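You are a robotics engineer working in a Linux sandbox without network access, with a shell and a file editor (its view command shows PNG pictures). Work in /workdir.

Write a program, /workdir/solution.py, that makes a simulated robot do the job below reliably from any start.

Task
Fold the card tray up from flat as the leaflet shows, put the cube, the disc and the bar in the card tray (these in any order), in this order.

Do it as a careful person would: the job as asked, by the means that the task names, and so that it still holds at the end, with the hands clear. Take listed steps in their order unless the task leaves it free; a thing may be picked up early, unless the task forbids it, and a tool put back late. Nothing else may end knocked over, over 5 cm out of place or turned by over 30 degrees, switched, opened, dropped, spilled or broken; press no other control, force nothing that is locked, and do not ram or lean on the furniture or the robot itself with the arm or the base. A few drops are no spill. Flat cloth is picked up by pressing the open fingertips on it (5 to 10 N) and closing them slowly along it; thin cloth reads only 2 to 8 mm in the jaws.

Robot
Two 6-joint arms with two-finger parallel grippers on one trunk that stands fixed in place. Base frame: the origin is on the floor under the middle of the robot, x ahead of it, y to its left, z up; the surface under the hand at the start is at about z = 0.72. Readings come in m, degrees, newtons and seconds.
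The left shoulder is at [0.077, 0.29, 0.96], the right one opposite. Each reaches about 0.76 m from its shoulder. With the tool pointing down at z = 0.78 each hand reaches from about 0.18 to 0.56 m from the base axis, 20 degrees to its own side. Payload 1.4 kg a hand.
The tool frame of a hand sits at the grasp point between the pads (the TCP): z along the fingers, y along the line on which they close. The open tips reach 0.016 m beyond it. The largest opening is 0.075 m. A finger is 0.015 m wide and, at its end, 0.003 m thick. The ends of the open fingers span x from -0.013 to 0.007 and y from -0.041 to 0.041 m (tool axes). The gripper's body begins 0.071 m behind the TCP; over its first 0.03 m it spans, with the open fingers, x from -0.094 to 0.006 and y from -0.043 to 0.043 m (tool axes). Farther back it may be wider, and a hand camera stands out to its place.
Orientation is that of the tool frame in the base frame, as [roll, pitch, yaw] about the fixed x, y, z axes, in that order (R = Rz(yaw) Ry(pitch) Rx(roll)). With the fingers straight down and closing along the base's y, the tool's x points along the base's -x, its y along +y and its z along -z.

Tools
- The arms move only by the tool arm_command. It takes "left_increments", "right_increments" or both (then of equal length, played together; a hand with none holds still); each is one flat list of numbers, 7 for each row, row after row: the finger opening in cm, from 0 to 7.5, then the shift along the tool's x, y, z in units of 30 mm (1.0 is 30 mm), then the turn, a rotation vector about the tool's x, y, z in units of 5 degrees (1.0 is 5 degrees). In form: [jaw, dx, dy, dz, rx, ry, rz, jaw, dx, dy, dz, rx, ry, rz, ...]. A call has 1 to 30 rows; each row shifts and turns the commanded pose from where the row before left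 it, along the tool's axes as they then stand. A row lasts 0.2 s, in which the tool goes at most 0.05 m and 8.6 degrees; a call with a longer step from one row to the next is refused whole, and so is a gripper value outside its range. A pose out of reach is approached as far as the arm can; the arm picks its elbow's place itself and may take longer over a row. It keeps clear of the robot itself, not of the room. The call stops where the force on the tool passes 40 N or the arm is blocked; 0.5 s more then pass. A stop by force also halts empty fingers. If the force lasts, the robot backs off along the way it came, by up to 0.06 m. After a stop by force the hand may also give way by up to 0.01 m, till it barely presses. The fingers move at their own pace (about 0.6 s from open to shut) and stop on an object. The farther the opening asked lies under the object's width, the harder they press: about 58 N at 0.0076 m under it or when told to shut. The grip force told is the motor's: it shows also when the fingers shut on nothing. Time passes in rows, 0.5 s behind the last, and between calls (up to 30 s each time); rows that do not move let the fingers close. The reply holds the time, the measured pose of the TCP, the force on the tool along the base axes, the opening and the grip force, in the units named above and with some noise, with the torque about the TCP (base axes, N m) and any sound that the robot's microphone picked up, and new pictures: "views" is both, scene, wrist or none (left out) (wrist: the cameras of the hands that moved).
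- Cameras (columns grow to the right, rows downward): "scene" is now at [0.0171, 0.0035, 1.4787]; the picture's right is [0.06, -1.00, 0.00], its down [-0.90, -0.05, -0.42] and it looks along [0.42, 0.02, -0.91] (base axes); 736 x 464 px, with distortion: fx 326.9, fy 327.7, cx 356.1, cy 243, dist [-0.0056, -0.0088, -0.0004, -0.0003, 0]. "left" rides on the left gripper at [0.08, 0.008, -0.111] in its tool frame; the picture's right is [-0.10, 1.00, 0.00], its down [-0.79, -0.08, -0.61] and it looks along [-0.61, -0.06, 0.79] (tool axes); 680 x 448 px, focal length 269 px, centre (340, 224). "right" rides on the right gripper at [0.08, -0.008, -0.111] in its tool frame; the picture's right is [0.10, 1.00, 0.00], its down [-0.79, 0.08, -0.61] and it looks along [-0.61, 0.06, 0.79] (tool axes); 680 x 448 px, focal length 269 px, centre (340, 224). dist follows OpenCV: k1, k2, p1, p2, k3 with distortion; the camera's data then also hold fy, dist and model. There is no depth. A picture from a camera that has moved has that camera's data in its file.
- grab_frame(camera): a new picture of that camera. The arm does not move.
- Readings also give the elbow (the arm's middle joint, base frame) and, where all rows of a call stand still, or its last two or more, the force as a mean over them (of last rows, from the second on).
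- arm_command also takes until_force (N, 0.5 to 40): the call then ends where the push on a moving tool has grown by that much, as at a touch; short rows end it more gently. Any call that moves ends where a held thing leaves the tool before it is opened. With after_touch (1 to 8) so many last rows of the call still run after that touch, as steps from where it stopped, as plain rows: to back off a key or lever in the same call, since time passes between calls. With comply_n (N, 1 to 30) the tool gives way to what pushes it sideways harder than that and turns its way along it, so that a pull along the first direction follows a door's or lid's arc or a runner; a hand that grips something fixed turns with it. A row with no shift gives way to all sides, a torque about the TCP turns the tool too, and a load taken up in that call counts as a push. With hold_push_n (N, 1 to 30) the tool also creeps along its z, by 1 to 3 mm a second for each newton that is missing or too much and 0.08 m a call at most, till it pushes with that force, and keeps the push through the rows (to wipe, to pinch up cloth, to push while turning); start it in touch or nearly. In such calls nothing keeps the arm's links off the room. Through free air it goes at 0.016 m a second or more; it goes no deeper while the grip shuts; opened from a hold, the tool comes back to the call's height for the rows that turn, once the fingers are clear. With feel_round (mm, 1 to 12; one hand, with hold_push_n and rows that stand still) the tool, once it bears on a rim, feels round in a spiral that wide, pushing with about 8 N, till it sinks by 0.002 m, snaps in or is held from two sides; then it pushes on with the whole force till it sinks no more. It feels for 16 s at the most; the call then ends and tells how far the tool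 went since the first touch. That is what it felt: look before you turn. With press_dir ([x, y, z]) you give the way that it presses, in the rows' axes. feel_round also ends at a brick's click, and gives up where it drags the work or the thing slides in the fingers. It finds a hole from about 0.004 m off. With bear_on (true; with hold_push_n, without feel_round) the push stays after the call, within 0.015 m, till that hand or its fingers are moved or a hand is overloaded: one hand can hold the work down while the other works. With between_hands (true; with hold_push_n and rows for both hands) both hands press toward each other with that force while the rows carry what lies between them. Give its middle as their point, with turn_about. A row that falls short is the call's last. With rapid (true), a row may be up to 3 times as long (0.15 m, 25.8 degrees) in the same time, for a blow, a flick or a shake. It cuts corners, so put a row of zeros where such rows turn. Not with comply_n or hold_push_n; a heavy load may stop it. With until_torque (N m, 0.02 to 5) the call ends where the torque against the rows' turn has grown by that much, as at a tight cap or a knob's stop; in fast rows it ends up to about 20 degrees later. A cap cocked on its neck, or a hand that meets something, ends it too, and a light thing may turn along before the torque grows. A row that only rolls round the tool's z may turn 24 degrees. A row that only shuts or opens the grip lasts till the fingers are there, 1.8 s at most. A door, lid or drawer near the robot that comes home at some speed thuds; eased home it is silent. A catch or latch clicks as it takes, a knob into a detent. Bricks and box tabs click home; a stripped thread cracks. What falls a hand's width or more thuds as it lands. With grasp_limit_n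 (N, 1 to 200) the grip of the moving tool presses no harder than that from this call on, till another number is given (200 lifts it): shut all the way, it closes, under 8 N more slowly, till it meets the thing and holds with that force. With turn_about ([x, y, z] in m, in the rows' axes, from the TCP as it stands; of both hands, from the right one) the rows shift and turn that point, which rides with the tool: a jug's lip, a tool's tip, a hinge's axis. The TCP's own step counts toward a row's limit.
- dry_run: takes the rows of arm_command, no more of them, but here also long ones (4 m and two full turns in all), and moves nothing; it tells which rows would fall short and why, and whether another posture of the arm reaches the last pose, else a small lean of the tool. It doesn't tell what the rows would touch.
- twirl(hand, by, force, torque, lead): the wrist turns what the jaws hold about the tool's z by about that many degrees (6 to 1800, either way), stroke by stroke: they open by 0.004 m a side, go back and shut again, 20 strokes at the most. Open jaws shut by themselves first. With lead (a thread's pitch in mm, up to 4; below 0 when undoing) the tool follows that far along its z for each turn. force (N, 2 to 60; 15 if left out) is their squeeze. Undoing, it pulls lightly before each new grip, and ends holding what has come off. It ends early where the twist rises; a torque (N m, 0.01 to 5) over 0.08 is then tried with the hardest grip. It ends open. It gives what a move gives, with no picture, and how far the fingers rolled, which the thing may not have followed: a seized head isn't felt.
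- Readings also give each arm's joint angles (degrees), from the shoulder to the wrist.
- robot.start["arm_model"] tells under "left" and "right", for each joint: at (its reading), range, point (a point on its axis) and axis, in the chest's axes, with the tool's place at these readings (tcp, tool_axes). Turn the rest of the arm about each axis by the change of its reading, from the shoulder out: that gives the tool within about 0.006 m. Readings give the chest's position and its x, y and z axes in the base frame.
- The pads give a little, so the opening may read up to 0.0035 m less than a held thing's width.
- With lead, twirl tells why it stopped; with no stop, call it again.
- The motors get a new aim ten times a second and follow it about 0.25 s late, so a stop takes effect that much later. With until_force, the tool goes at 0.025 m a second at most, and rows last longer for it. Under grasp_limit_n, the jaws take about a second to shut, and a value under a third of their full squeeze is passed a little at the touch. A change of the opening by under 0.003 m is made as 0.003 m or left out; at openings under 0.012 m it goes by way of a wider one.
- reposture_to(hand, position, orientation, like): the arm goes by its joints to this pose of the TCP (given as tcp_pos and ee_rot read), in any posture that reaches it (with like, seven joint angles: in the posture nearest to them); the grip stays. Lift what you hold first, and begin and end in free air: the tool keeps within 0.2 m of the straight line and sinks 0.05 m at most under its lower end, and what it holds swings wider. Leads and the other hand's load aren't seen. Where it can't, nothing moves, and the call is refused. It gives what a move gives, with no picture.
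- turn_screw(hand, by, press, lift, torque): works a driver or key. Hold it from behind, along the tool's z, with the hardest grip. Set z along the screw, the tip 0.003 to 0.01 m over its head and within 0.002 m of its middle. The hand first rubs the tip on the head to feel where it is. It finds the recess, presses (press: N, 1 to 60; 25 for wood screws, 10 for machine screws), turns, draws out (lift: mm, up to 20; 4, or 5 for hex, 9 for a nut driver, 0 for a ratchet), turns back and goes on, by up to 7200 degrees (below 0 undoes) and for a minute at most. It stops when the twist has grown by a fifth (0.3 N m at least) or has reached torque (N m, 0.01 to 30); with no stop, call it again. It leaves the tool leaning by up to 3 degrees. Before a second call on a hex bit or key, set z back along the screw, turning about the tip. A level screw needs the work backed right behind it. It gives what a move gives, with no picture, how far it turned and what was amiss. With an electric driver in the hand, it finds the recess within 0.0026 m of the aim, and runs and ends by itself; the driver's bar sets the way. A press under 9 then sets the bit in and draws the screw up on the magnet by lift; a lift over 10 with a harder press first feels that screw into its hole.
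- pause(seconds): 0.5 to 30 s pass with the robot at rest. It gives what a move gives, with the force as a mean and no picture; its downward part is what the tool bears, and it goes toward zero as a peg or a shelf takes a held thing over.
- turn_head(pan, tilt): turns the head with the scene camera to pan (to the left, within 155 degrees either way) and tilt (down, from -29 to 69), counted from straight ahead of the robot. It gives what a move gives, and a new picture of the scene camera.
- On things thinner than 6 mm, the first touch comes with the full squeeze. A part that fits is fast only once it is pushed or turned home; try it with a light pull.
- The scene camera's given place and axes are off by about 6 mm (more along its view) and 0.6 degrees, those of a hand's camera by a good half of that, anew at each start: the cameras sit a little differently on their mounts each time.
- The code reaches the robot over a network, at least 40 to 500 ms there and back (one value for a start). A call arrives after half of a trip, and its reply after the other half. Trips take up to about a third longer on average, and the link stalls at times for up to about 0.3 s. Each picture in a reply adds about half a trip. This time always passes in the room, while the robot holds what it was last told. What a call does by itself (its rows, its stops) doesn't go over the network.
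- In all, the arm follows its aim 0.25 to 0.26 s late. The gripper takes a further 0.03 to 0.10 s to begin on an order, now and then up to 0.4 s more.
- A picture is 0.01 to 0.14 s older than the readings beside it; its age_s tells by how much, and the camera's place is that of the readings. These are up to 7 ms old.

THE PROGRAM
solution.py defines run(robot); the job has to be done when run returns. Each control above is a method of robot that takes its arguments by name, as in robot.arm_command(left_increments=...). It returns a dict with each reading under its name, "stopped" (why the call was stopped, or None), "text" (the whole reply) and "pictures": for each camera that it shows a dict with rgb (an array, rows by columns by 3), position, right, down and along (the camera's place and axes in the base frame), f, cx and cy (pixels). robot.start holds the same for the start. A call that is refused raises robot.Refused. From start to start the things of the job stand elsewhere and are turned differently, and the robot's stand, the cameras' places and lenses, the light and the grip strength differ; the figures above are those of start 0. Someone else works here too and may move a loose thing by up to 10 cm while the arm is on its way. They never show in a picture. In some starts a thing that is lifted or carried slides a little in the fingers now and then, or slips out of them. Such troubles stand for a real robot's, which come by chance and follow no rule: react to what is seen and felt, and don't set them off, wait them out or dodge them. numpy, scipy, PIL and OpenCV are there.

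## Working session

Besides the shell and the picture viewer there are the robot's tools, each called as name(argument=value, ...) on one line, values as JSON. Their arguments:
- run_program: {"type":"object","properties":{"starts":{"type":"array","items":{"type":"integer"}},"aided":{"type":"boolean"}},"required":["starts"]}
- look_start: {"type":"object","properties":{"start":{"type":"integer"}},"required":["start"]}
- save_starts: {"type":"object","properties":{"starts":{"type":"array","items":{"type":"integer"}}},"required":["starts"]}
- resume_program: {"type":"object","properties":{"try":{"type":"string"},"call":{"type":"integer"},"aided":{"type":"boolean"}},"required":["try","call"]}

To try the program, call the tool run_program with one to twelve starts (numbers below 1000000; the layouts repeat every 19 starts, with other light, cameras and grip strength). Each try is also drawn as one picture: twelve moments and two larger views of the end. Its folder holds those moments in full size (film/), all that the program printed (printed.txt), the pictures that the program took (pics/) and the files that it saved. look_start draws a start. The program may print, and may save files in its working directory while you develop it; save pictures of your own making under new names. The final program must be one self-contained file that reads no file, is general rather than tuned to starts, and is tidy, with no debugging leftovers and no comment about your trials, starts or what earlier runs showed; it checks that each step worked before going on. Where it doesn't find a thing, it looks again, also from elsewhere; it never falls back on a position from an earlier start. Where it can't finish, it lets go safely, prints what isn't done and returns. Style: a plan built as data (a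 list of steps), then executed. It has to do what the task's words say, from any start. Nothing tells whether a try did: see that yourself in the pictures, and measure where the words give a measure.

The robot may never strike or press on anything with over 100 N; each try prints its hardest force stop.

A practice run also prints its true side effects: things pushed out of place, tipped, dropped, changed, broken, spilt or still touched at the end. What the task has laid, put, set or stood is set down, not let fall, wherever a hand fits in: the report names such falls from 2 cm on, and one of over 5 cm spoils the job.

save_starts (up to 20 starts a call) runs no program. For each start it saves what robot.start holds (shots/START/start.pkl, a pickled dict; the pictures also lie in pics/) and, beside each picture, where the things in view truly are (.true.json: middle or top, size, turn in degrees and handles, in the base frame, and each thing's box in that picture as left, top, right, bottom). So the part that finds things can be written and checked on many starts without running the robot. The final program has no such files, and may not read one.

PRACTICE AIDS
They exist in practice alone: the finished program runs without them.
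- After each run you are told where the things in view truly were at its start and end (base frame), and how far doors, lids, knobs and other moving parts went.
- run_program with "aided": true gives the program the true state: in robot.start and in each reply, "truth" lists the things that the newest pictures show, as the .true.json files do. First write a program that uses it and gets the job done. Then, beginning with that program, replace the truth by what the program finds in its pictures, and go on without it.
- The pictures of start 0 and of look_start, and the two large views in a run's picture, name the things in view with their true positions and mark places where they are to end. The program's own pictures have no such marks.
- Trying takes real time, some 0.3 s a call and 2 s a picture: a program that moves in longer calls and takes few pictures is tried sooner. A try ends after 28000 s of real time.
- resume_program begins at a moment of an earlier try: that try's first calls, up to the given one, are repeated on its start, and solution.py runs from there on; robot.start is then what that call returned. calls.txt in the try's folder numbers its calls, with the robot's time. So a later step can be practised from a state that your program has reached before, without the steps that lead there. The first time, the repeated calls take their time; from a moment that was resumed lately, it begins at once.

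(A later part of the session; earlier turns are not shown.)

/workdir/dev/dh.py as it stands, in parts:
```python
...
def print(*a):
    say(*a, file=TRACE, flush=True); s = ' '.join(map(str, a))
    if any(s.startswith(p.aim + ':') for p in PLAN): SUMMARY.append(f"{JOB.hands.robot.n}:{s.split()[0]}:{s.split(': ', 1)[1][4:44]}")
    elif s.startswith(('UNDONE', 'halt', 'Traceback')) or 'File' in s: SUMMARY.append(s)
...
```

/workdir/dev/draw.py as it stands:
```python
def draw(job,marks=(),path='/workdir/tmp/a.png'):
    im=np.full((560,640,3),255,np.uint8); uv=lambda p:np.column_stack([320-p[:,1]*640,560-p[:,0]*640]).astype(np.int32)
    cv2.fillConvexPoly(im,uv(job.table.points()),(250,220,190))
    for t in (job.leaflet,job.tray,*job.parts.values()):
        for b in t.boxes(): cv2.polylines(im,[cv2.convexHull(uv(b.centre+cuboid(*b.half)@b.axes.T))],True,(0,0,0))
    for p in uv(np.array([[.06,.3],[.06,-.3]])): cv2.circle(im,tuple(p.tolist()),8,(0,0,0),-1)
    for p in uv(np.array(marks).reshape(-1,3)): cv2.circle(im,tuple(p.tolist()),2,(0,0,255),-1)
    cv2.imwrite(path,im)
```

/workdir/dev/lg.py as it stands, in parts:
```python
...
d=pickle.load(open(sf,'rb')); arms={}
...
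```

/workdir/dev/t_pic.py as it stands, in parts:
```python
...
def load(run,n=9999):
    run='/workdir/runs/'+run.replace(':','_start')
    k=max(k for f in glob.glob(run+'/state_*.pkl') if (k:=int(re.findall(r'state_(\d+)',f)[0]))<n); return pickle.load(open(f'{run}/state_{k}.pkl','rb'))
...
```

```bash
cd /workdir/dev; cat f1_base.py f2_things.py f3_see.py
```

```text
"""Folds a card tray up from its flat blank and puts a cube, a disc and a bar in it.

World places are in metres in the robot's base frame. Places on the tray are in millimetres in the tray's frame:
x runs along the tray toward the end that is being closed, y across it, z up from the table. Angles are degrees.
"""
import re
from collections import Counter, defaultdict
from contextlib import contextmanager, suppress
from copy import copy
from dataclasses import dataclass, replace
from functools import partial
from itertools import accumulate, chain, cycle, product

import cv2
import numpy as np
from scipy.ndimage import map_coordinates
from scipy.optimize import least_squares
from scipy.spatial import ConvexHull
from scipy.spatial.transform import Rotation

HANDS = ('left', 'right')
TABLE = 0.72
UP = np.array([0.0, 0.0, 1.0])


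class Trouble(Exception):
    """An action did not go as planned."""


# ---------------------------------------------------------------------------------------------------- geometry

def sin(degrees):
    return np.sin(np.radians(degrees))


def cos(degrees):
    return np.cos(np.radians(degrees))


def turn(axis, degrees):
    """The turn about x, y or z (0, 1, 2), for one angle or an array of them."""
    c, s = cos(degrees), sin(degrees)
    R = np.zeros(np.shape(degrees) + (3, 3))
    i, j = (axis + 1) % 3, (axis + 2) % 3
    R[..., axis, axis], R[..., i, i], R[..., j, j], R[..., j, i], R[..., i, j] = 1, c, c, s, -s
    return R


rx, ry, rz = (partial(turn, axis) for axis in range(3))


def rot(vector):
    return cv2.Rodrigues(np.radians(vector))[0]


def rotvec(R):
    return Rotation.from_matrix(R).as_rotvec(degrees=True)


def apply(R, v):
    return (R @ np.asarray(v, float)[..., None])[..., 0]


def norm(v):
    return np.linalg.norm(v, axis=-1)


def unit(v):
    return v / (norm(v)[..., None] + 1e-12)


def atan2(y, x):
    return np.degrees(np.arctan2(y, x))


def wrap(degrees, period=360):
    return (degrees + period / 2) % period - period / 2


def tool(heading, tilt=0, roll=0):
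    """Tool axes from the hand's heading, the fingers' lean toward it, and their lean to its left."""
    return rz(heading) @ ry(-np.asarray(tilt)) @ rx(roll) @ np.diag([-1.0, 1.0, -1.0])


def grid(*axes):
    return np.stack(np.meshgrid(*axes, indexing='ij'), -1).reshape(-1, len(axes))


def cuboid(*half):
    return grid(*[(-h, h) for h in half])


class Frame:
    """A place (x, y) and a yaw on the table, or an array of them; its own coordinates are millimetres."""

    def __init__(self, pose):
        self.pose = np.array(pose, float)
        self.origin, self.yaw = self.pose * (1, 1, 0) + UP * TABLE, self.pose[..., 2]
        self.R = rz(self.yaw)

    def world(self, points):
        offsets = np.asarray(points) @ self.R.swapaxes(-1, -2) / 1000
        return offsets + (self.origin if self.pose.ndim == 1 else self.origin[:, None])

    def local(self, points):
        return (points - self.origin) @ self.R * 1000


WORLD = Frame((0, 0, 0))


@dataclass
class Box:
    centre: np.ndarray
    axes: np.ndarray
    half: np.ndarray

    def distance(self, points):
        beyond = np.abs((points - self.centre) @ self.axes) - self.half
        return norm(np.maximum(beyond, 0)) + np.minimum(beyond.max(-1), 0)


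TOP = Box(UP * (TABLE - 0.1), np.eye(3), np.array([1.5, 1.5, 0.1]))
SHELF = Box(np.array([0.0, 0.0, 0.825]), np.eye(3), np.array([0.158, 0.5, 0.033]))      # the robot's own
SHOULDERS = [Box(np.array([0.06, y, 0.94]), np.eye(3), np.array([0.095, 0.07, 0.09])) for y in (0.3, -0.3)]


# ---------------------------------------------------------------------------------------------------- the things

CARD = 3.0                                          # the card's thickness
SIDE, WALL = 61.5, 53.4                             # a long wall's crease and its width
EAR = 94.9                                          # an ear's crease
END_CREASES = {'outer': 98.3, 'top': 151.3, 'inner': 158.15}
SIGNS = (1, -1)


def blank_panels():
    """The blank's convex panels, each with its outline and the creases that carry it."""
    def strip(x0, y0, x1, y1):
        return [(x0, -y0), (x1, -y1), (x1, y1), (x0, y0)]

    panels = [(strip(-98.3, SIDE, 98.3, SIDE), [])]
    for side in SIGNS:
        panels.append((np.array([(-EAR, SIDE), (EAR, SIDE), (EAR, 114.9), (-EAR, 114.9)]) * (1, side), [('wall', side)]))
    for end in SIGNS:
        creases = [(name, end) for name in END_CREASES]
        strips = strip(98.3, 63, 151.3, 63), strip(151.3, 59.5, 158.15, 59), strip(158.15, 59, 209.7, 56)
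        panels += [(np.array(outline) * (end, 1), creases[:k + 1]) for k, outline in enumerate(strips)]
        for side in SIGNS:
            ear = np.array([(EAR, 65), (152.8, 66), (152.8, 96.9), (127.8, 110.7), (EAR, 112.9)])
            tab = np.array(strip(209.7, 11, 212.5, 11)) + (0, 32.5)
            panels += [(ear * (end, side), [('wall', side), ('ear', end, side)]), (tab * (end, side), creases)]
    return [(np.array([(x, y, z) for z in (0, CARD) for x, y in outline]), creases) for outline, creases in panels]


class Thing:
    """A thing on the table, as convex solids that its frame places."""
    size, droop = None, 0                           # droop: how many mm its far side hangs down when it is carried

    def __init__(self, pose, angles=None):
        self.frame, self.angles = Frame(pose), dict(angles or {})

    def changed(self, shift=0, angles=None):
        thing = copy(self)
        thing.frame, thing.angles = Frame(self.frame.pose + shift), {**self.angles, **(angles or {})}
        return thing

    def corners(self):
        return cuboid(*self.size / 2) + UP * self.size[2] / 2

    def solids(self):
        return [np.arange(len(self.corners()))]

    def points(self):
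        return self.frame.world(self.corners())

    def face(self):
        """The points of what shows the thing's own colour."""
        return self.points()

    def boxes(self):
        return [Box(self.frame.world(UP * self.size[2] / 2), self.frame.R, self.size / 2000)]

    def cloud(self):
        """Points spread over the thing, in its own frame."""
        return np.concatenate([self.corners() * (share, 1, 1) for share in (1, 0.35)])


class Part(Thing):
    """A metal part. Its sides mirror what lies around, so only its top has a colour of its own."""

    def face(self):
        return self.frame.world(self.corners() * (1, 1, 0) + UP * self.size[2])


class Cube(Part):
    name, size, period, black = 'cube', np.array([33.0, 33.0, 33.0]), 90, True


class Bar(Part):
    name, size, period, black = 'bar', np.array([70.0, 18.0, 18.0]), 180, False


class Disc(Part):
    name, size, period, black = 'disc', np.array([46.0, 46.0, 20.0]), 15, False

    def corners(self):
        around, z = grid(np.arange(0, 360, 15), (0, self.size[2])).T
        return np.stack([cos(around) * self.size[0] / 2, sin(around) * self.size[0] / 2, z], -1)


class Table(Thing):
    """The convex hull of places (x, y) on the table top."""

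    def __init__(self, places):
        super().__init__((0, 0, 0))
        self.hull = ConvexHull(places)
        self.middle, self.span = (self.hull.min_bound + self.hull.max_bound) / 2, (self.hull.max_bound - self.hull.min_bound).max() / 2

    def corners(self):
        return self.hull.points[self.hull.vertices] @ np.eye(2, 3) * 1000

    def inside(self, points):
        """How many mm from the edge the points lie."""
        return -1000 * (points[..., :2] @ self.hull.equations[:, :2].T + self.hull.equations[:, 2]).max(-1)


class Leaflet(Thing):
    """The sign with the instructions: a sheet that leans back, toward +y, on a strut."""

    def corners(self):
        return np.array([(-210, 0, 0), (210, 0, 0), (210, 0, 297), (-210, 0, 297)]) @ rx(-27).T

    def boxes(self):
        sheet = Box(self.frame.world(rx(-27) @ (0, 30, 148)), self.frame.R @ rx(-27), np.array([0.21, 0.03, 0.15]))
        return [sheet, Box(self.frame.world((0, 150, 120)), self.frame.R, np.array([0.21, 0.05, 0.12]))]


class Tray(Thing):
    """The card, with an angle for each crease, and marks for walls seen square, ears swung in and ends locked."""
    droop, marks, PANELS = 25, frozenset(), blank_panels()
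    FLAT = np.concatenate([corners for corners, _ in PANELS])
    SOLIDS = np.split(np.arange(len(FLAT)), np.cumsum([len(corners) for corners, _ in PANELS])[:-1])
    # Each crease with the coordinate that it crosses, that coordinate's sign and its place; outermost first.
    CREASES = {**{(name, end): (0, end, END_CREASES[name]) for name in ('inner', 'top', 'outer') for end in SIGNS},
               **{('ear', end, side): (0, end, EAR) for end in SIGNS for side in SIGNS},
               **{('wall', side): (1, side, SIDE) for side in SIGNS}}

    def __init__(self, pose, angles=None):
        super().__init__(pose, angles or dict.fromkeys(self.CREASES, 0.0))

    def marked(self, *marks):
        tray = self.changed()
        tray.marks = self.marks | set(marks)
        tray.angles.update(dict.fromkeys(tray.fixed(), 89.5))
        return tray

    def fixed(self):
        """The creases that are known to be square: ears that were swung in, and those that the locked ends hold."""
        ends = [end for end in SIGNS if ('locked', end) in self.marks]
        return [c for c in self.CREASES if c in self.marks or ends and (c[0] == 'wall' or c[1] in ends)]

    def corners(self):
        corners = self.FLAT.copy()
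        for crease, (i, sign, place) in self.CREASES.items():
            k = CARRIED[crease]
            bent = (sign * corners[k, i] - place + 1j * (corners[k, 2] - CARD / 2)) * np.exp(1j * np.radians(self.angles[crease]))
            corners[k, i], corners[k, 2] = sign * (bent.real + place), bent.imag + CARD / 2
        return corners

    def solids(self):
        return self.SOLIDS

    def boxes(self):
        points, boxes = self.points(), []
        for solid in self.SOLIDS:
            P = points[solid]
            up, along = unit(P[len(P) // 2] - P[0]), unit(P[-1] - P[len(P) // 2])
            axes = np.stack([along, np.cross(up, along), up], -1)
            low, high = (P @ axes).min(0), (P @ axes).max(0)
            boxes.append(Box(axes @ (low + high) / 2, axes, (high - low) / 2))
        return boxes

    def cloud(self):
        corners, points = self.corners(), []
        for solid in self.SOLIDS:
            a, b, *_, c, d = corners[solid[:len(solid) // 2]]
            u, v = grid(*[np.linspace(0, 1, 2 + int(norm(e - a) / 30)) for e in (b, d)]).T[..., None]
            points.append((a + u * (b - a)) * (1 - v) + (d + u * (c - d)) * v)
        return np.concatenate(points)


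CARRIED = {crease: np.concatenate([solid for solid, (_, creases) in zip(Tray.SOLIDS, Tray.PANELS) if crease in creases])
           for crease in Tray.CREASES}
PARTS = (Bar, Disc, Cube)


# ---------------------------------------------------------------------------------------------------- seeing

class View:
    """A picture with its camera. In its hue, grey is 0, the table is near -1 and the card near +1.

    The camera's colour cast is judged from the hues of all its pictures so far, which are counted in tally.
    """

    def __init__(self, picture, tally):
        self.pos = np.array(picture['position'], float)
        self.R = Rotation.from_matrix(np.array([picture[k] for k in ('right', 'down', 'along')]).T).as_matrix()
        self.f = np.array([picture['f'], picture.get('fy', picture['f'])])
        self.c = np.array([picture['cx'], picture['cy']]) - 0.5
        self.dist, self.zoom = picture.get('dist'), self.f[0] * 0.005 / (self.pos[2] - TABLE)     # pixels for 5 mm
        smooth = cv2.GaussianBlur(picture['rgb'].astype(np.float32), (0, 0), 0.7)
        self.light = smooth.mean(2)
        hue = (smooth[..., 0] - smooth[..., 2]) / (smooth[..., 0] + smooth[..., 2] + 8)
        tally += np.convolve(np.histogram(hue[self.light > 40], len(tally), (-0.505, 0.505))[0], [1, 2, 3, 2, 1], 'same')
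        cast = max(range(-10, 16), key=lambda k: tally[29 + k] * (tally[72 + k] + 100)) / 100
        self.hue = (hue - cast) / 0.215
        self.open = np.ones(hue.shape, np.float32)

    def project(self, points, pos=None, R=None):
        d = (points - (self.pos if pos is None else pos)) @ (self.R if R is None else R)
        z = np.maximum(d[..., 2], 0.02)
        x, y = d[..., 0] / z, d[..., 1] / z
        if self.dist is not None:
            k1, k2, p1, p2, k3 = self.dist
            r = np.minimum(x * x + y * y, 3.0)
            g = 1 + r * (k1 + r * (k2 + r * k3))
            x, y = x * g + 2 * p1 * x * y + p2 * (r + 2 * x * x), y * g + p1 * (r + 2 * y * y) + 2 * p2 * x * y
        return np.stack([x, y], -1) * self.f + self.c

    @staticmethod
    def at(image, uv):
        return map_coordinates(image, [uv[..., 1], uv[..., 0]], order=1)

    def from_above(self, image, xs, ys, height=0.0):
        points = grid(xs, ys, [TABLE + height])
        return self.at(image, self.project(points)).reshape(len(xs), len(ys))

    def hide(self, centres, radii):
        """Leaves out what these balls cover."""
        depths = (centres - self.pos) @ self.R[:, 2]
        for uv, radius, depth in zip(self.project(centres), radii, depths):
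            if depth > radius + 0.03:
                cv2.circle(self.open, tuple(int(k) for k in uv), int(1.1 * self.f[0] * radius / depth), 0, -1)

    def hide_shelf(self):
        """Leaves out what lies behind the robot's own shelf."""
        rays = np.insert((np.dstack(np.indices(self.hue.shape)[::-1]) - self.c) / self.f, 2, 1, -1) @ self.R.T
        for z in SHELF.centre[2] + SHELF.half[2] * np.array(SIGNS):
            self.open[(rays[..., 2] < 0) & (self.pos[0] + (z - self.pos[2]) * rays[..., 0] / np.minimum(rays[..., 2], -1e-3) < SHELF.half[0])] = 0

    def outline(self, thing, points=None):
        """The thing's silhouette, and for each of its solids the corners that bound it."""
        uv = self.project(thing.points() if points is None else points).astype(np.float32)
        mask, hulls = np.zeros(self.hue.shape, np.uint8), []
        for solid in thing.solids():
            hulls.append(solid[cv2.convexHull(uv[solid], returnPoints=False)[:, 0]])
            cv2.fillConvexPoly(mask, (uv[hulls[-1]] * 16).astype(np.int32), 1, shift=4)
        return mask, hulls

    def card(self):
        return np.clip((self.hue - 0.2) / 0.7, -1, 1) * self.open

    def paper(self):
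        white = self.light > 1.35 * np.median(self.light[self.hue < -0.6])
        return np.where(self.hue > 0.5, 0.2, np.where(white & (self.hue > -0.5), 1, -0.7)).astype(np.float32) * self.open

    def grey(self):
        return np.clip((0.55 - np.abs(self.hue)) / 0.3, -1, 1).astype(np.float32)

    def part(self, kind):
        """Evidence of a part. The cube is mostly black and the others light grey, but what they mirror may change that."""
        small = cv2.resize(self.light, None, fx=1 / self.zoom, fy=1 / self.zoom, interpolation=cv2.INTER_AREA).astype(np.uint8)
        shade = self.light / (cv2.resize(cv2.medianBlur(small, 31), self.light.shape[::-1]) + 1.0)
        grey, black = self.grey(), np.minimum(0.72 + 0.3 * np.minimum(self.hue, 0) - shade, 0.6 - self.hue) / 0.15
        usual = np.maximum(black, np.minimum(grey, (1 - shade) / 0.15)) if kind.black else np.minimum(grey, -black)
        return np.clip(np.maximum(usual, np.minimum(grey, 0.6)), -1, 1).astype(np.float32) * self.open

    def without(self, boxes):
        """A mask of what these boxes leave free."""
        mask = np.ones(self.hue.shape, np.uint8)
        for box in boxes:
            uv = self.project(box.centre + cuboid(*box.half + 0.003) @ box.axes.T)
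            cv2.fillConvexPoly(mask, cv2.convexHull(uv.astype(np.int32)), 0)
        return mask


def table_top(view):
    """The part of the table top that the view shows, as a convex hull."""
    xs, ys = np.arange(0.1, 1.0, 0.005), np.arange(-0.7, 0.5, 0.005)
    hue = view.from_above(view.hue * view.open, xs, ys)
    coloured = cv2.morphologyEx((np.abs(hue) > 0.55).astype(np.uint8), cv2.MORPH_CLOSE, np.ones((3, 3)))
    labels = cv2.connectedComponents(cv2.morphologyEx(coloured, cv2.MORPH_OPEN, np.ones((5, 5))))[1]
    blue = (hue < -0.55) & (labels > 0)
    if blue.sum() < 1000:
        raise Trouble('the table is not in view')
    return Table(grid(xs, ys)[(blue & (labels == np.bincount(labels[blue]).argmax())).ravel()])


def covered(evidence, thing, points=None):
    """How much evidence the thing's silhouette covers, over pairs of a view and an image of evidence."""
    points, total = thing.points() if points is None else points, 0.0
    for view, image in evidence:
        mask = view.outline(thing, points)[0]
        total += cv2.mean(image, mask)[0] * cv2.countNonZero(mask)
    return total


def fitness(view, image):
    """Scores things by the evidence that they cover. Only their faces count against them."""
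    fitting, against = [(view, np.maximum(image, 0) / 2)], [(view, np.minimum(image, 0) + np.maximum(image, 0) / 2)]
    return lambda thing: covered(fitting, thing) + covered(against, thing, thing.face())


def climb(score, thing, sizes=(16, 8, 4, 2, 1)):
    """Shifts and turns a thing in ever smaller steps while its score grows."""
    best, lever = score(thing), norm(thing.corners()[:, :2]).max()
    for size in sizes:
        for _ in range(12):
            before = best
            for step, sign in product((*thing.frame.R.T[:2] / 1000, UP * 70 / lever), SIGNS):
                trial = thing.changed(sign * size * step)
                best, thing = max((best, thing), (score(trial), trial), key=lambda pair: pair[0])
            if best == before:
                break
    return thing


def sample(evidence, tray, spreads):
    """Draws trays around a guess, and again around the best of them, until they agree on what covers most evidence."""
    rng, size = np.random.default_rng(0), 3 + len(spreads)
    best = rng.normal(size=(100, size)) * 0.6
    best[0] = 0
    for _ in range(12):
        drawn = np.vstack([best[:5], rng.multivariate_normal(best.mean(0), 1.3 * np.cov(best.T) + 1e-3 * np.eye(size), 120)])
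        best = drawn[np.argsort([30 * x @ x - covered(evidence, varied(tray, spreads, x)) for x in drawn])[:25]]
    return varied(tray, spreads, best[0])


def varied(tray, spreads, x):
    """The tray shifted, turned and bent by multiples of what is to be expected."""
    return tray.changed(x[:3] * (0.015, 0.015, 5), {c: tray.angles[c] + k * spread for k, (c, spread) in zip(x[3:], spreads.items())})


def search(view, image, thing, span, yaws):
    """Slides the thing's silhouette, seen from above, over the evidence.

    Gives the thing at its best place and its score there: 1 if it covers evidence alone and has none around it.
    """
    extent, (x0, y0, _) = thing.corners(), thing.frame.pose
    cell, half, height = norm(extent).max() / 40000 + 0.001, 52, extent[:, 2].mean() / 1000
    steps, near = (np.arange(-n, n + 1) * cell for n in (half + round(span / cell), half))
    inner, outer = (view.from_above(i, x0 + steps, y0 + steps, height) for i in (image, view.grey() if isinstance(thing, Part) else image))
    found = []
    for yaw in yaws:
        turned = thing.changed(UP * yaw)
        shape, face = (view.from_above(view.outline(turned, points)[0].astype(np.float32), x0 + near, y0 + near, height)
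                       for points in (turned.points(), turned.face()))
        rim = cv2.dilate(shape, np.ones((7, 7))) - shape
        scores = (0.55 * cv2.matchTemplate(inner, face / (face.sum() + 1), cv2.TM_CCORR)
                  - 0.45 * cv2.matchTemplate(outer, rim / (rim.sum() + 1), cv2.TM_CCORR))
        _, score, _, (j, i) = cv2.minMaxLoc(scores)
        found.append((turned.changed((steps[i + half], steps[j + half], 0)), score))
    return max(found, key=lambda pair: pair[1])


def locate(view, image, thing, span, yaws):
    """Searches, searches again from the place found, which changes the perspective, and climbs."""
    thing, score = search(view, image, search(view, image, thing, span, yaws)[0], 0.03, (-4, 0, 4))
    return climb(fitness(view, image), thing, sizes=(8, 4, 2, 1)), score


def trace(view, tray, reach):
    """Finds the card's edge in a picture near its expected silhouette.

    Gives the weights of the tray's corners for each point of the edge, where each point was seen, the edge's normal
    there, and the number of points that should have been seen.
    """
    points = tray.points()
    (mask, hulls), corners = view.outline(tray), view.project(points)
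    weights, normals, one = [], [], np.eye(len(points))
    for hull in hulls:
        for a, b in zip(hull, np.roll(hull, -1)):
            count = int(norm(points[b] - points[a]) / 0.007)
            share = ((np.arange(count) + 1) / (count + 1))[:, None]
            weights.append(one[a] * (1 - share) + one[b] * share)
            normals.append(np.tile(unit(corners[b] - corners[a])[::-1] * (1, -1), (count, 1)))
    weights, normals = np.concatenate(weights), np.concatenate(normals)
    uv = view.project(weights @ points)
    free = np.all([(view.at(mask.astype(np.float32), uv + k * normals) < 0.1) & (view.at(view.open, uv + k * normals) > 0.9)
                   for k in (2, 4, 6)], 0)
    weights, normals, uv = weights[free], normals[free], uv[free]
    s = np.arange(-reach - 3, reach + 3.1, 0.5)
    hue = view.at(view.hue, uv[:, None] + s[None, :, None] * normals[:, None])
    inner, outer, step, s = hue[:, :-12], hue[:, 12:], hue[:, 4:-8] - hue[:, 8:-4], s[6:-6]
    score = step * ((inner > 0.6) & (outer < 0.3)) * (1 - 0.5 * (s / (reach + 1)) ** 2)
    i, k = np.arange(len(uv)), score.argmax(1)
    near = np.clip(k[:, None] + np.arange(-3, 4), 0, len(s) - 1)
    slope = np.maximum(step[i[:, None], near], 1e-3) ** 2
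    shift = (slope * s[near]).sum(1) / slope.sum(1)
    found = score[i, k] > 0.35
    return weights[found], (uv + shift[:, None] * normals)[found], normals[found], len(uv)


def refine(views, tray, spreads, reaches=(8, 5, 3, 3)):
    """Fits the tray's place and creases to its edges; gives it with the share of its edge that was seen in place."""
    posed, x = partial(varied, tray, spreads), np.zeros(3 + len(spreads))

    def misses(x):
        points = posed(x).points()
        return np.concatenate([((view.project(weights @ points) - seen) * normals).sum(1)
                               for view, (weights, seen, normals, _) in zip(views, traces)] + [2 * x])

    for reach in reaches:
        traces = [trace(view, posed(x), reach) for view in views]
        x = least_squares(misses, x, loss='soft_l1', f_scale=max(0.6, reach / 5), diff_step=None, max_nfev=8).x
    return posed(x), (np.abs(misses(x)[:-len(x)]) < 2).sum() / max(40, sum(t[3] for t in traces))


def fit_tray(views, tray, outcomes, span, yaws):
    """The tray that fits the views best, near its last place and with any of the outcomes; the last view shows it whole."""
    angles, evidence = tray.angles, [(view, view.card()) for view in views]
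    spreads = {c: 2 for c in angles if abs(angles[c]) > 5} | {c: 4 for c in angles if c[0] == 'ear' and angles['wall', c[2]] > 57}
    spreads |= {c: 12 for c in angles if c[0] == 'wall' and angles[c] > 57} | dict.fromkeys(outcomes[0], 20)
    spreads = {c: spread for c, spread in spreads.items() if c not in tray.fixed()}
    found = [climb(partial(covered, evidence), search(*evidence[-1], tray.changed(0, outcome), span, yaws)[0], sizes=(4, 2)) for outcome in outcomes]
    loose = {crease: spread for crease, spread in spreads.items() if spread > 5}
    return refine(views, sample(evidence, max(found, key=partial(covered, evidence)), loose), spreads)


def fingertip(light, guess):
    """Where the dark point of a finger lies in a picture, within some pixels of a guess."""
    zoom, half = 4, 26
    u0, v0 = np.round(guess).astype(int) - half
    patch = cv2.resize(light[v0:v0 + 2 * half, u0:u0 + 2 * half], None, fx=zoom, fy=zoom, interpolation=cv2.INTER_CUBIC)
    dark, bright = np.percentile(patch, 4), np.percentile(patch, 60)
    for _ in range(2):
        labels, boxes = cv2.connectedComponentsWithStats((patch < (dark + bright) / 2).astype(np.uint8))[1:3]
        rising = [k for k in range(1, len(boxes)) if boxes[k, 1] + boxes[k, 3] == len(patch) and boxes[k, 1] > 0]
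        if not rising or bright < 1.25 * dark:
            return None
        finger = labels == max(rising, key=lambda k: boxes[k, 4])
        top = finger.any(1).argmax()
        rows, point = finger[top + 4 * zoom:top + 10 * zoom], slice(top + 20 * zoom)
        if not len(rows) or not 3 * zoom < rows.sum(1).mean() < 16 * zoom:
            return None
        grown, shrunk = (f(finger.astype(np.uint8), np.ones((5 * zoom, 5 * zoom))) > 0 for f in (cv2.dilate, cv2.erode))
        dark = np.median(patch[point][shrunk[point]]) if shrunk[point].any() else dark
        bright = np.median(patch[~grown])
    u = np.nonzero(finger[top + 2 * zoom:top + 6 * zoom])[1].mean()
    return np.array([u0 + (u + 0.5) / zoom - 0.5, v0 + top / zoom - 0.5])
```

```bash
cd /workdir/runs; cut -c1-260 083_start41/trace.txt; echo ======; cut -c1-260 083_start47/trace.txt
```

```text
6 t12 find q0.96 (0.381,-0.204,-136) err [5.9 0.6] 1 bar [8.9 6. ]0 disc [9.5 4. ]-4 cube [2.7 3.9]-3
42 t92 learn q0.96 (0.375,-0.206,-137) err [ 0.5 -1. ] 0 bar [-2.1 -2.2]1 disc [-3.4  0.1]4 cube [-8.9 -2.7]12
FAKE tray [-78.8  42.7 -10.8]
51 t120 stand q1.00 (0.375,-0.207,-137) err [-0.  -1.7] 0 
stand the long walls up: the tray is not where it was
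78 t200 stand r10@53 q1.00 (0.377,-0.209,-137) err [ 0.3 -1.5] 0 w+ 11/10 
FAKE tray [ 80.5  -5.7 -19. ]
87 t224 stand q1.00 (0.377,-0.209,-137) err [ 0.4 -0.6] 0 
stand the long walls up: the tray is not where it was
116 t308 stand r11@89 q1.00 (0.384,-0.216,-137) err [-0.3 -2. ] 0 w+ 24/22 
144 t391 stand r10@118 q1.00 (0.381,-0.214,-137) err [ 1.  -2.7] -0 w- 7/10 
173 t477 stand r11@146 q1.00 (0.378,-0.209,-137) err [ 1.2 -0.2] -0 w- 21/24 
FAKE tray [70.7 57.3 -4.1]
182 t501 stand q1.00 (0.376,-0.209,-137) err [-0.7 -0.4] -0 w+ 21/22 
stand the long walls up: the tray is not where it was
208 t581 stand r11@184 q1.00 (0.380,-0.215,-137) err [-0.  -1.7] -0 w+ 38/36 
230 t637 stand r10@210 q1.00 (0.390,-0.222,-138) err [ 1.3 -1.8] 0 w+ 74/73 
259 t723 stand r11@232 q1.00 (0.387,-0.217,-138) err [1.8 0. ] 0 w- 34/37 
279 t780 stand r10@261 q0.99 (0.379,-0.215,-138) err [ 1.3 -0.3] 0 w- 73/72 w+ 71/72 
291 t840 crease r11@281 q0.99 (0.382,-0.220,-137) err [-0.6 -2. ] -0 w+ 86/87 e-+ -6/-8 e++ -7/-8 
FAKE tray [-13.9  20.6 -18.1]
300 t868 crease q1.00 (0.384,-0.219,-137) err [ 0.6 -1.2] -0 e-+ -9/-8 
crease the long walls square: the tray is not where it was
312 t932 crease r11@302 q1.00 (0.376,-0.215,-136) err [1.8 0.3] 1 w- 86/86 w+ 75/75 e-- -9/-8 e+- -8/-8 
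FAKE tray [ 47.  -45.8  10.3]
321 t962 crease q0.98 (0.375,-0.215,-137) err [0.5 0. ] 0 
crease the long walls square: the tray is not where it was
FAKE tray [ 32.6 -20.4   9.2]
330 t984 crease q1.00 (0.374,-0.215,-137) err [ 0.2 -0.4] 0 
crease the long walls square: the tray is not where it was
342 t1044 crease r11@332 q0.99 (0.379,-0.220,-136) err [-0.7 -1.9] -0 w- 72/72 w+ 86/87 
352 t1072 crease r7@344 q0.99 (0.381,-0.216,-136) err [ 1.  -0.5] 0 w- 86/86 
373 t1154 swing l2@354 r13@361 q1.00 (0.384,-0.223,-135) err [-0.2 -1.3] -0 e++ 90/91 
383 t1184 swing r9@375 q0.99 (0.387,-0.156,-105) err [-0.1 -0.7] -0 
403 t1265 swing l2@385 r13@390 q0.98 (0.387,-0.158,-106) err [ 0.3 -1.8] 0 e+- 90/91 
423 t1352 swing r2@405 l13@410 q0.98 (0.387,-0.157,-106) err [-0.6 -2. ] -1 e-- 90/90 
434 t1392 swing r16@425 q0.94 (0.428,-0.120,94) err [ 0.8 -1.9] -1 
454 t1474 swing l2@436 r13@442 q0.94 (0.428,-0.121,94) err [ 0.3 -1.5] 0 e-+ 90/90 
465 t1509 roll r12@456 q0.88 (0.428,-0.122,94) err [-0.9 -2. ] 0 w+ 89/87 o+ 29/28 
FAKE tray [-22.6  61.2  -4.4]
473 t1537 roll q0.97 (0.429,-0.122,94) err [-0.1 -1.9] -0 w- 83/86 t+ 6/1 i+ -9/1 
roll the ends over and lock their tabs: the tray is not where it was
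   [487] heard: click, click
508 t1633 roll r2@475 l40@481 q0.97 (0.429,-0.122,94) err [ 1.  -2.6] -0 w- 90/88 e-+ 90/87 o+ 90/90 t+ 90/92 i+ 90/87 
519 t1668 roll r12@510 q0.97 (0.428,-0.119,93) err [1.  0.5] -1 w+ 90/91 o- 30/29 
532 t1707 roll r8@521 q0.86 (0.428,-0.105,82) err [ 0.3 -2. ] -1 
   [549] heard: click, click
566 t1798 roll l2@534 r40@541 q1.00 (0.432,-0.106,84) err [ 0.8 -1.7] 1 o- 90/90 t- 90/93 i- 90/87 
FAKE bar [15.3 13.6 13.4]
579 t1830 put l10@570 l4@574 q1.00 (0.430,-0.105,83) err [-0.6 -1. ] 0 disc [-3.4  0.1]4 cube [-8.9 -2.7]12 bar* [ 2.5 -1.3]0
592 t1868 put r9@581 r4@587 q1.00 (0.430,-0.105,83) err [-0.6 -1. ] 0 cube [-9.2 -4. ]-6 bar* [ 2.4 -1.3]0 disc [-3.7 -1.1]2
FAKE disc [60.7 78.  19.5]
594 t1875 put  (0.430,-0.105,83) err [-0.6 -1. ] 0 cube [-9.2 -4. ]-6 bar* [ 2.4 -1.3]0
put the disc in the tray: the disc is not to be seen
613 t1920 put r8@601 r4@608 q1.00 (0.432,-0.106,83) err [ 0.8 -1.7] 0 cube [-7.8 -3.2]4 bar* [ 3.9 -2. ]0 disc* [ 1.1 -0.5]1
627 t1954 put l10@615 l4@622 q1.00 (0.432,-0.106,83) err [ 0.9 -1.7] 0 bar* [ 3.9 -2. ]0 disc* [ 1.2 -1.5]1 cube [-1.4  5. ]-14
FAKE tray [-17.5  63.1   1.6]
638 t1994 put r8@631 r4@633 q0.98 (0.432,-0.106,83) err [ 1.  -1.7] 0 bar* [ 4. -2.]0 disc* [ 1.3 -1.6]1 cube [-0.7 -1.3]0
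FAKE cube [-60.4 -64.2  11.9]
640 t2001 put  (0.432,-0.106,83) err [ 1.  -1.7] 0 bar* [ 4. -2.]0 disc* [ 1.3 -1.6]1
put the cube in the tray: the cube is not to be seen
647 t2017 put  (0.432,-0.106,83) err [ 1.  -1.7] 0 bar* [ 4. -2.]0 disc* [ 1.3 -1.6]1
put the cube in the tray: the cube is not to be seen
FAKE tray [-61.  -73.8 -15. ]
655 t2036 put  (0.371,-0.180,68) err [-60.1 -75.5] -15 bar* [-56.7 -76.9]-15 disc* [-72.6 -75. ]1 cube* [-3.5 -8.2]23
671 t2074 see q1.00 r7@661 r4@666 q1.00 (0.430,-0.105,83) err [-0.5 -0.9] 0 
673 t2074 see q1.00 (0.430,-0.105,83) err [-0.5 -0.9] 0 
UNDONE [] clicks {('locked', 1): 2, ('locked', -1): 2}
======
6 t12 find q1.00 (0.449,-0.199,-99) err [7.2 1.7] -0 disc [5.  0.3]-7 bar [3.9 0.4]-2 cube [ 2.4 -0.6]-1
42 t94 learn q1.00 (0.437,-0.199,-99) err [-4.5  2. ] -0 disc [-7.2  0.6]2 bar [-8.5  3.3]2 cube [-10.8   0.9]9
59 t133 stand r10@44 q1.00 (0.388,-0.208,-100) err [-4.5  1. ] 1 
87 t218 stand r10@61 q0.97 (0.395,-0.211,-100) err [-4.5 -0.3] 1 w+ 5/4 
FAKE tray [ 22.3 -56.2  -6.8]
96 t269 stand q1.00 (0.394,-0.209,-101) err [-5.1  1.5] 0 
stand the long walls up: the tray is not where it was
124 t353 stand r10@98 q0.99 (0.396,-0.211,-100) err [-4.2  1. ] 0 
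152 t438 stand r10@126 q0.98 (0.403,-0.213,-100) err [-4.1 -0.2] -0 w+ 15/14 
FAKE tray [35.8 86.4  5.9]
161 t465 stand q1.00 (0.403,-0.211,-100) err [-4.2  1.8] 0 
stand the long walls up: the tray is not where it was
193 t555 stand r11@163 q0.99 (0.417,-0.213,-100) err [-4.5  1.6] 0 w+ 25/24 
207 t586 stand r9@195 q1.00 (0.392,-0.213,-100) err [-4.4  1.4] 1 
234 t672 stand r10@209 q0.99 (0.389,-0.214,-100) err [-4.8  0.8] 1 w- 11/12 w+ 22/23 
FAKE tray [ 68.4 -62.2 -14. ]
243 t709 stand q1.00 (0.388,-0.213,-100) err [-5.9  1.5] 1 w+ 29/23 
stand the long walls up: the tray is not where it was
273 t799 stand r11@245 q0.98 (0.385,-0.215,-101) err [-4.2  0.5] 0 w- 24/27 w+ 23/23 
FAKE tray [65.1 17.  16.3]
273 t799 stand  (0.450,-0.198,-84) err [60.9 17.5] 17 
stand the long walls up: there is no room to go on
273 t799 stand  (0.450,-0.198,-84) err [60.9 17.5] 17 
stand the long walls up: there is no room to go on
273 t799 stand  (0.450,-0.198,-84) err [60.9 17.5] 17 
stand the long walls up: there is no room to go on
273 t799 stand  (0.450,-0.198,-84) err [60.9 17.5] 17 
stand the long walls up: there is no room to go on
273 t799 stand  (0.450,-0.198,-84) err [60.9 17.5] 17 
stand the long walls up: there is no room to go on
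273 t799 stand  (0.450,-0.198,-84) err [60.9 17.5] 17 
stand the long walls up: there is no room to go on
273 t799 stand  (0.450,-0.198,-84) err [60.9 17.5] 17 
stand the long walls up: there is no room to go on
FAKE tray [ 54.4 -80.    1.9]
273 t799 stand  (0.504,-0.279,-82) err [115.3 -62.5] 19 
stand the long walls up: there is no room to go on
273 t799 stand  (0.504,-0.279,-82) err [115.3 -62.5] 19 
stand the long walls up: there is no room to go on
273 t799 stand  (0.504,-0.279,-82) err [115.3 -62.5] 19 
stand the long walls up: there is no room to go on
273 t799 stand  (0.504,-0.279,-82) err [115.3 -62.5] 19 
stand the long walls up: there is no room to go on
273 t799 stand  (0.504,-0.279,-82) err [115.3 -62.5] 19 
stand the long walls up: there is no room to go on
273 t799 stand  (0.504,-0.279,-82) err [115.3 -62.5] 19 
stand the long walls up: there is no room to go on
UNDONE ['stand the long walls up'] clicks {}
```

```bash
cd /workdir/dev; cat t_pic.py; cat lg.py; python - <<'E'
import pickle,numpy as np,glob
np.set_printoptions(precision=3,suppress=True,linewidth=200)
for n in (613,627,638,640,647,655,671,673):
    try: d=pickle.load(open(f'/workdir/runs/083_start41/state_{n}.pkl','rb'))
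    except Exception as e: print(n,'-'); continue
    print(n,d['tray'][0],d['parts'],d['placed'],{k:(np.array(d['known'][k]['centre']),d['known'][k]['yaw']) for k in ('cube','disc','bar') if k in d['known']})
E
sed -n '638,673p' /workdir/runs/083_start41/calls.txt | cut -c1-150; ls /workdir/runs/083_start41/pics | tail -20
```

```text
"""dev: view(run, n) -> the View of call n, with calibration and hidden arms; load(run, n) -> state"""
import sys,pickle,json,glob,re,os,numpy as np
exec(''.join(open(f'/workdir/dev/{f}.py').read() for f in 'f1_base f2_things f3_see f4_arm f5_move f6_folds f7_plan f8_job'.split()))
np.set_printoptions(precision=1,suppress=True,linewidth=200)
def load(run,n=9999):
    run='/workdir/runs/'+run.replace(':','_start')
    k=max(k for f in glob.glob(run+'/state_*.pkl') if (k:=int(re.findall(r'state_(\d+)',f)[0]))<n); return pickle.load(open(f'{run}/state_{k}.pkl','rb'))
def views(run):
    d=load(run); run='/workdir/runs/'+run.replace(':','_start'); arms={}
    for h,v in zip(HANDS,d['arms']): arms[h]=Arm(d['start'],h); arms[h].__dict__.update(v)
    head=Head(); head.__dict__.update(d['head'])
    G=pickle.load(open(run+'/log.pkl','rb')); F=sorted(glob.glob(run+'/pics/*.png'),key=lambda f:int(f.split('/')[-1].split('_')[0])); F=F[-sum(bool(g[3].get('pictures')) for g in G):]; k=-1; last={}; out={}
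    for n,name,kw,o in G:
        last={**last,**o}
        if not o.get('pictures'): continue
        k+=1
        def make(c=kw.get('camera','scene'),f=F[k],last=last):
            for a in arms.values(): a.read(last)
            pic=json.load(open(f[:-3]+'json')); pic['rgb']=cv2.imread(f)[...,::-1]; v=(head if c=='scene' else arms[c]).view(pic); v.hide_shelf(); v.rgb=pic['rgb']; v.truth={t['name']:t for t in last.get('truth',[])}
            for a in arms.values(): v.hide(a.balls(a.q,a.width),RADII+.003)
            return v
        make.camera=kw.get('camera','scene'); out[n]=make
    return out
def paint(v,things,image=None,r=None,z=3):
    im=np.clip(v.rgb[...,::-1]*1.5,0,255).astype(np.uint8).copy() if image is None else cv2.cvtColor(((image+1)*127).astype(np.uint8),cv2.COLOR_GRAY2BGR)
    x,y=v.project(things[0].frame.origin+UP*.01).astype(int) if r else (0,0)
    if r: im=cv2.getRectSubPix(im,(2*r,2*r),(float(x)-.5,float(y)-.5))
    im=cv2.resize(im,None,fx=z,fy=z,interpolation=cv2.INTER_CUBIC)
    for th,col in zip(things,((0,255,0),(0,0,255),(255,128,0))):
        uv=(v.project(th.points())-((x-r,y-r) if r else 0)+.5)*z
        for h in v.outline(th)[1]: cv2.polylines(im,[uv[h].astype(np.int32)],True,col,1)
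    return im
exec(open('/workdir/dev/draw.py').read())
def job_at(run,n=9999):
    d=load(run,n)
    class R: start=d['start']
    job=Job(R)
    for a,v in zip(job.hands.arms,d['arms']): a.__dict__.update(v)
    job.table,job.tray,job.leaflet=Table(d['table']),Tray(*d['tray']).marked(*d['marks']),Leaflet(d['leaflet'])
    job.parts={k:k(d['parts'][k.name]) for k in PARTS if k.name in d['parts']}; job.placed={k for k in PARTS if k.name in d['placed']}; job.d=d
    return job
"""dev: python lg.py RUN a b  -> readings of calls a..b in the tray frame of the last state before a"""
import os,sys,pickle,glob,re,numpy as np
exec(''.join(open(f'/workdir/dev/{f}.py').read() for f in 'f1_base f2_things f3_see f4_arm'.split()))
np.set_printoptions(precision=1,suppress=True,linewidth=200)
run=glob.glob(f'/workdir/runs/{sys.argv[1]}'.replace(':','_start')+('' if ':' in sys.argv[1] else '*'))[0]; a,b=int(sys.argv[2]),int(sys.argv[3])
if len(sys.argv)>4: sf='/workdir/runs/'+sys.argv[4]
else:
    k=max([n for f in glob.glob(run+'/state_*.pkl') if (n:=int(re.findall(r'state_(\d+)',f)[0]))<a],default=None)
    sf=f'{run}/state_{k}.pkl' if k is not None else '/workdir/runs/'+open(run+'/resumed.txt').read()
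d=pickle.load(open(sf,'rb')); arms={}
for h,v in zip(HANDS,d['arms']): arms[h]=Arm(d['start'],h); arms[h].__dict__.update(v)
F=Frame(d['tray'][0])
def ang(R):
    R=F.R.T@R@np.diag([-1,1,-1]); h,t,r=Rotation.from_matrix(R).as_euler('ZYX',degrees=True); return f'h{h:.0f} t{-t:.0f} r{r:.0f}'
hs=[]
for n,name,kw,o in pickle.load(open(run+'/log.pkl','rb')):
    if not a<=n<=b or 'left_tcp_pos' not in o: continue
    hs=[h for h in HANDS if f'{h}_increments' in kw] or (hs if name=='pause' else [])
    for h in hs:
        arm=arms[h]; arm.read(o); p,R=arm.tip(arm.q); rows=np.reshape(kw.get(f'{h}_increments',[0]*7),(-1,7))
        T=' '.join(f"{''.join(w[0] for w in t['name'].split()[2:])}={t['now']:.0f}" for t in o.get('truth',[]) if abs(t.get("now",0))>2 and (not os.environ.get("ONLY") or re.search(os.environ["ONLY"],t["name"]))) if o.get('pictures') else ''
        print(n,h[0],len(rows) if name!='pause' else 'P',f'tip {F.local(p)} {ang(R)} F {F.R.T@o[h+"_ft_force"]} jaw {rows[-1,0]*10:.0f}/{arm.width:.1f} g{o[h+"_grip_force"]:.0f}',T,o['stopped'] or '')
613 [   0.432   -0.106 -276.795] {'cube': array([ 0.628,  0.039, 19.   ]), 'bar': array([ 0.436, -0.104,  8.205]), 'disc': array([ 0.437, -0.155, 38.205])} ['bar', 'disc'] {'cube': (array([0.636, 0.042, 0.736]), -165.0), 'disc': (array([ 0.436, -0.154,  0.733]), 37.0), 'bar': (array([ 0.432, -0.102,  0.732]), 98.0)}
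627 [   0.432   -0.106 -276.755] {'bar': array([ 0.436, -0.104,  8.245]), 'disc': array([ 0.437, -0.154, 38.245]), 'cube': array([ 0.438, -0.057, -6.795])} ['bar', 'disc'] {'cube': (array([ 0.439, -0.062,  0.739]), -173.0), 'disc': (array([ 0.436, -0.153,  0.733]), 37.0), 'bar': (array([ 0.432, -0.102,  0.732]), 98.0)}
638 [   0.432   -0.106 -276.717] {'bar': array([ 0.436, -0.104,  8.283]), 'disc': array([ 0.437, -0.155, 38.283]), 'cube': array([ 0.458, -0.236,  5.   ])} ['bar', 'disc'] {'cube': (array([ 0.459, -0.235,  0.736]), -175.0), 'disc': (array([ 0.436, -0.153,  0.733]), 37.0), 'bar': (array([ 0.432, -0.102,  0.732]), 98.0)}
640 -
647 -
655 [   0.371   -0.18  -291.756] {'bar': array([ 0.375, -0.179, -6.756]), 'disc': array([ 0.363, -0.228, 23.244]), 'cube': array([   0.392,   -0.268, -236.757])} ['bar', 'disc', 'cube'] {'cube': (array([ 0.395, -0.26 ,  0.736]), -170.0), 'disc': (array([ 0.436, -0.153,  0.733]), 37.0), 'bar': (array([ 0.432, -0.102,  0.732]), 98.0)}
671 [   0.43    -0.105 -276.74 ] {'bar': array([ 0.435, -0.103,  8.26 ]), 'cube': array([   0.473,   -0.185, -221.741]), 'disc': array([ 0.425, -0.154, 23.333])} ['bar', 'cube'] {'cube': (array([ 0.427, -0.165,  0.759]), -150.0), 'disc': (array([ 0.436, -0.153,  0.733]), 36.0), 'bar': (array([ 0.432, -0.102,  0.732]), 98.0)}
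673 [   0.43    -0.105 -276.703] {'bar': array([ 0.435, -0.103,  8.297]), 'cube': array([   0.473,   -0.185, -221.704]), 'disc': array([ 0.425, -0.154, 23.333])} ['bar', 'disc', 'cube'] {'cube': (array([ 0.427, -0.165,  0.759]), -150.0), 'disc': (array([ 0.436, -0.153,  0.733]), 36.0), 'bar': (array([ 0.432, -0.102,  0.732]), 98.0)}
638 1994.8 s grab_frame
639 2000.7 s arm_command
640 2001.0 s grab_frame
641 2003.1 s arm_command
642 2004.9 s arm_command
643 2009.0 s arm_command
644 2010.6 s turn_head
645 2011.1 s grab_frame
646 2016.6 s arm_command
647 2016.9 s grab_frame
648 2019.0 s arm_command
649 2020.8 s arm_command
650 2025.3 s arm_command
651 2026.8 s turn_head
652 2027.2 s grab_frame
653 2031.5 s arm_command
654 2031.9 s grab_frame
655 2036.1 s arm_command
656 2038.2 s grab_frame
657 2039.6 s grab_frame
658 2046.8 s arm_command
659 2047.1 s grab_frame
660 2049.5 s arm_command
661 2049.8 s grab_frame
662 2052.6 s arm_command
663 2054.1 s arm_command
664 2056.5 s arm_command
665 2060.4 s arm_command
666 2060.8 s grab_frame
667 2063.9 s arm_command
668 2067.7 s arm_command
669 2068.0 s grab_frame
670 2074.1 s arm_command
671 2074.5 s grab_frame
672 2076.1 s grab_frame
673 2077.6 s grab_frame
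704_right.json
704_right.png
706_scene.json
706_scene.png
707_scene.json
707_scene.png
709_right.json
709_right.png
711_right.json
711_right.png
716_right.json
716_right.png
719_right.json
719_right.png
721_scene.json
721_scene.png
722_scene.json
722_scene.png
723_scene.json
723_scene.png
```

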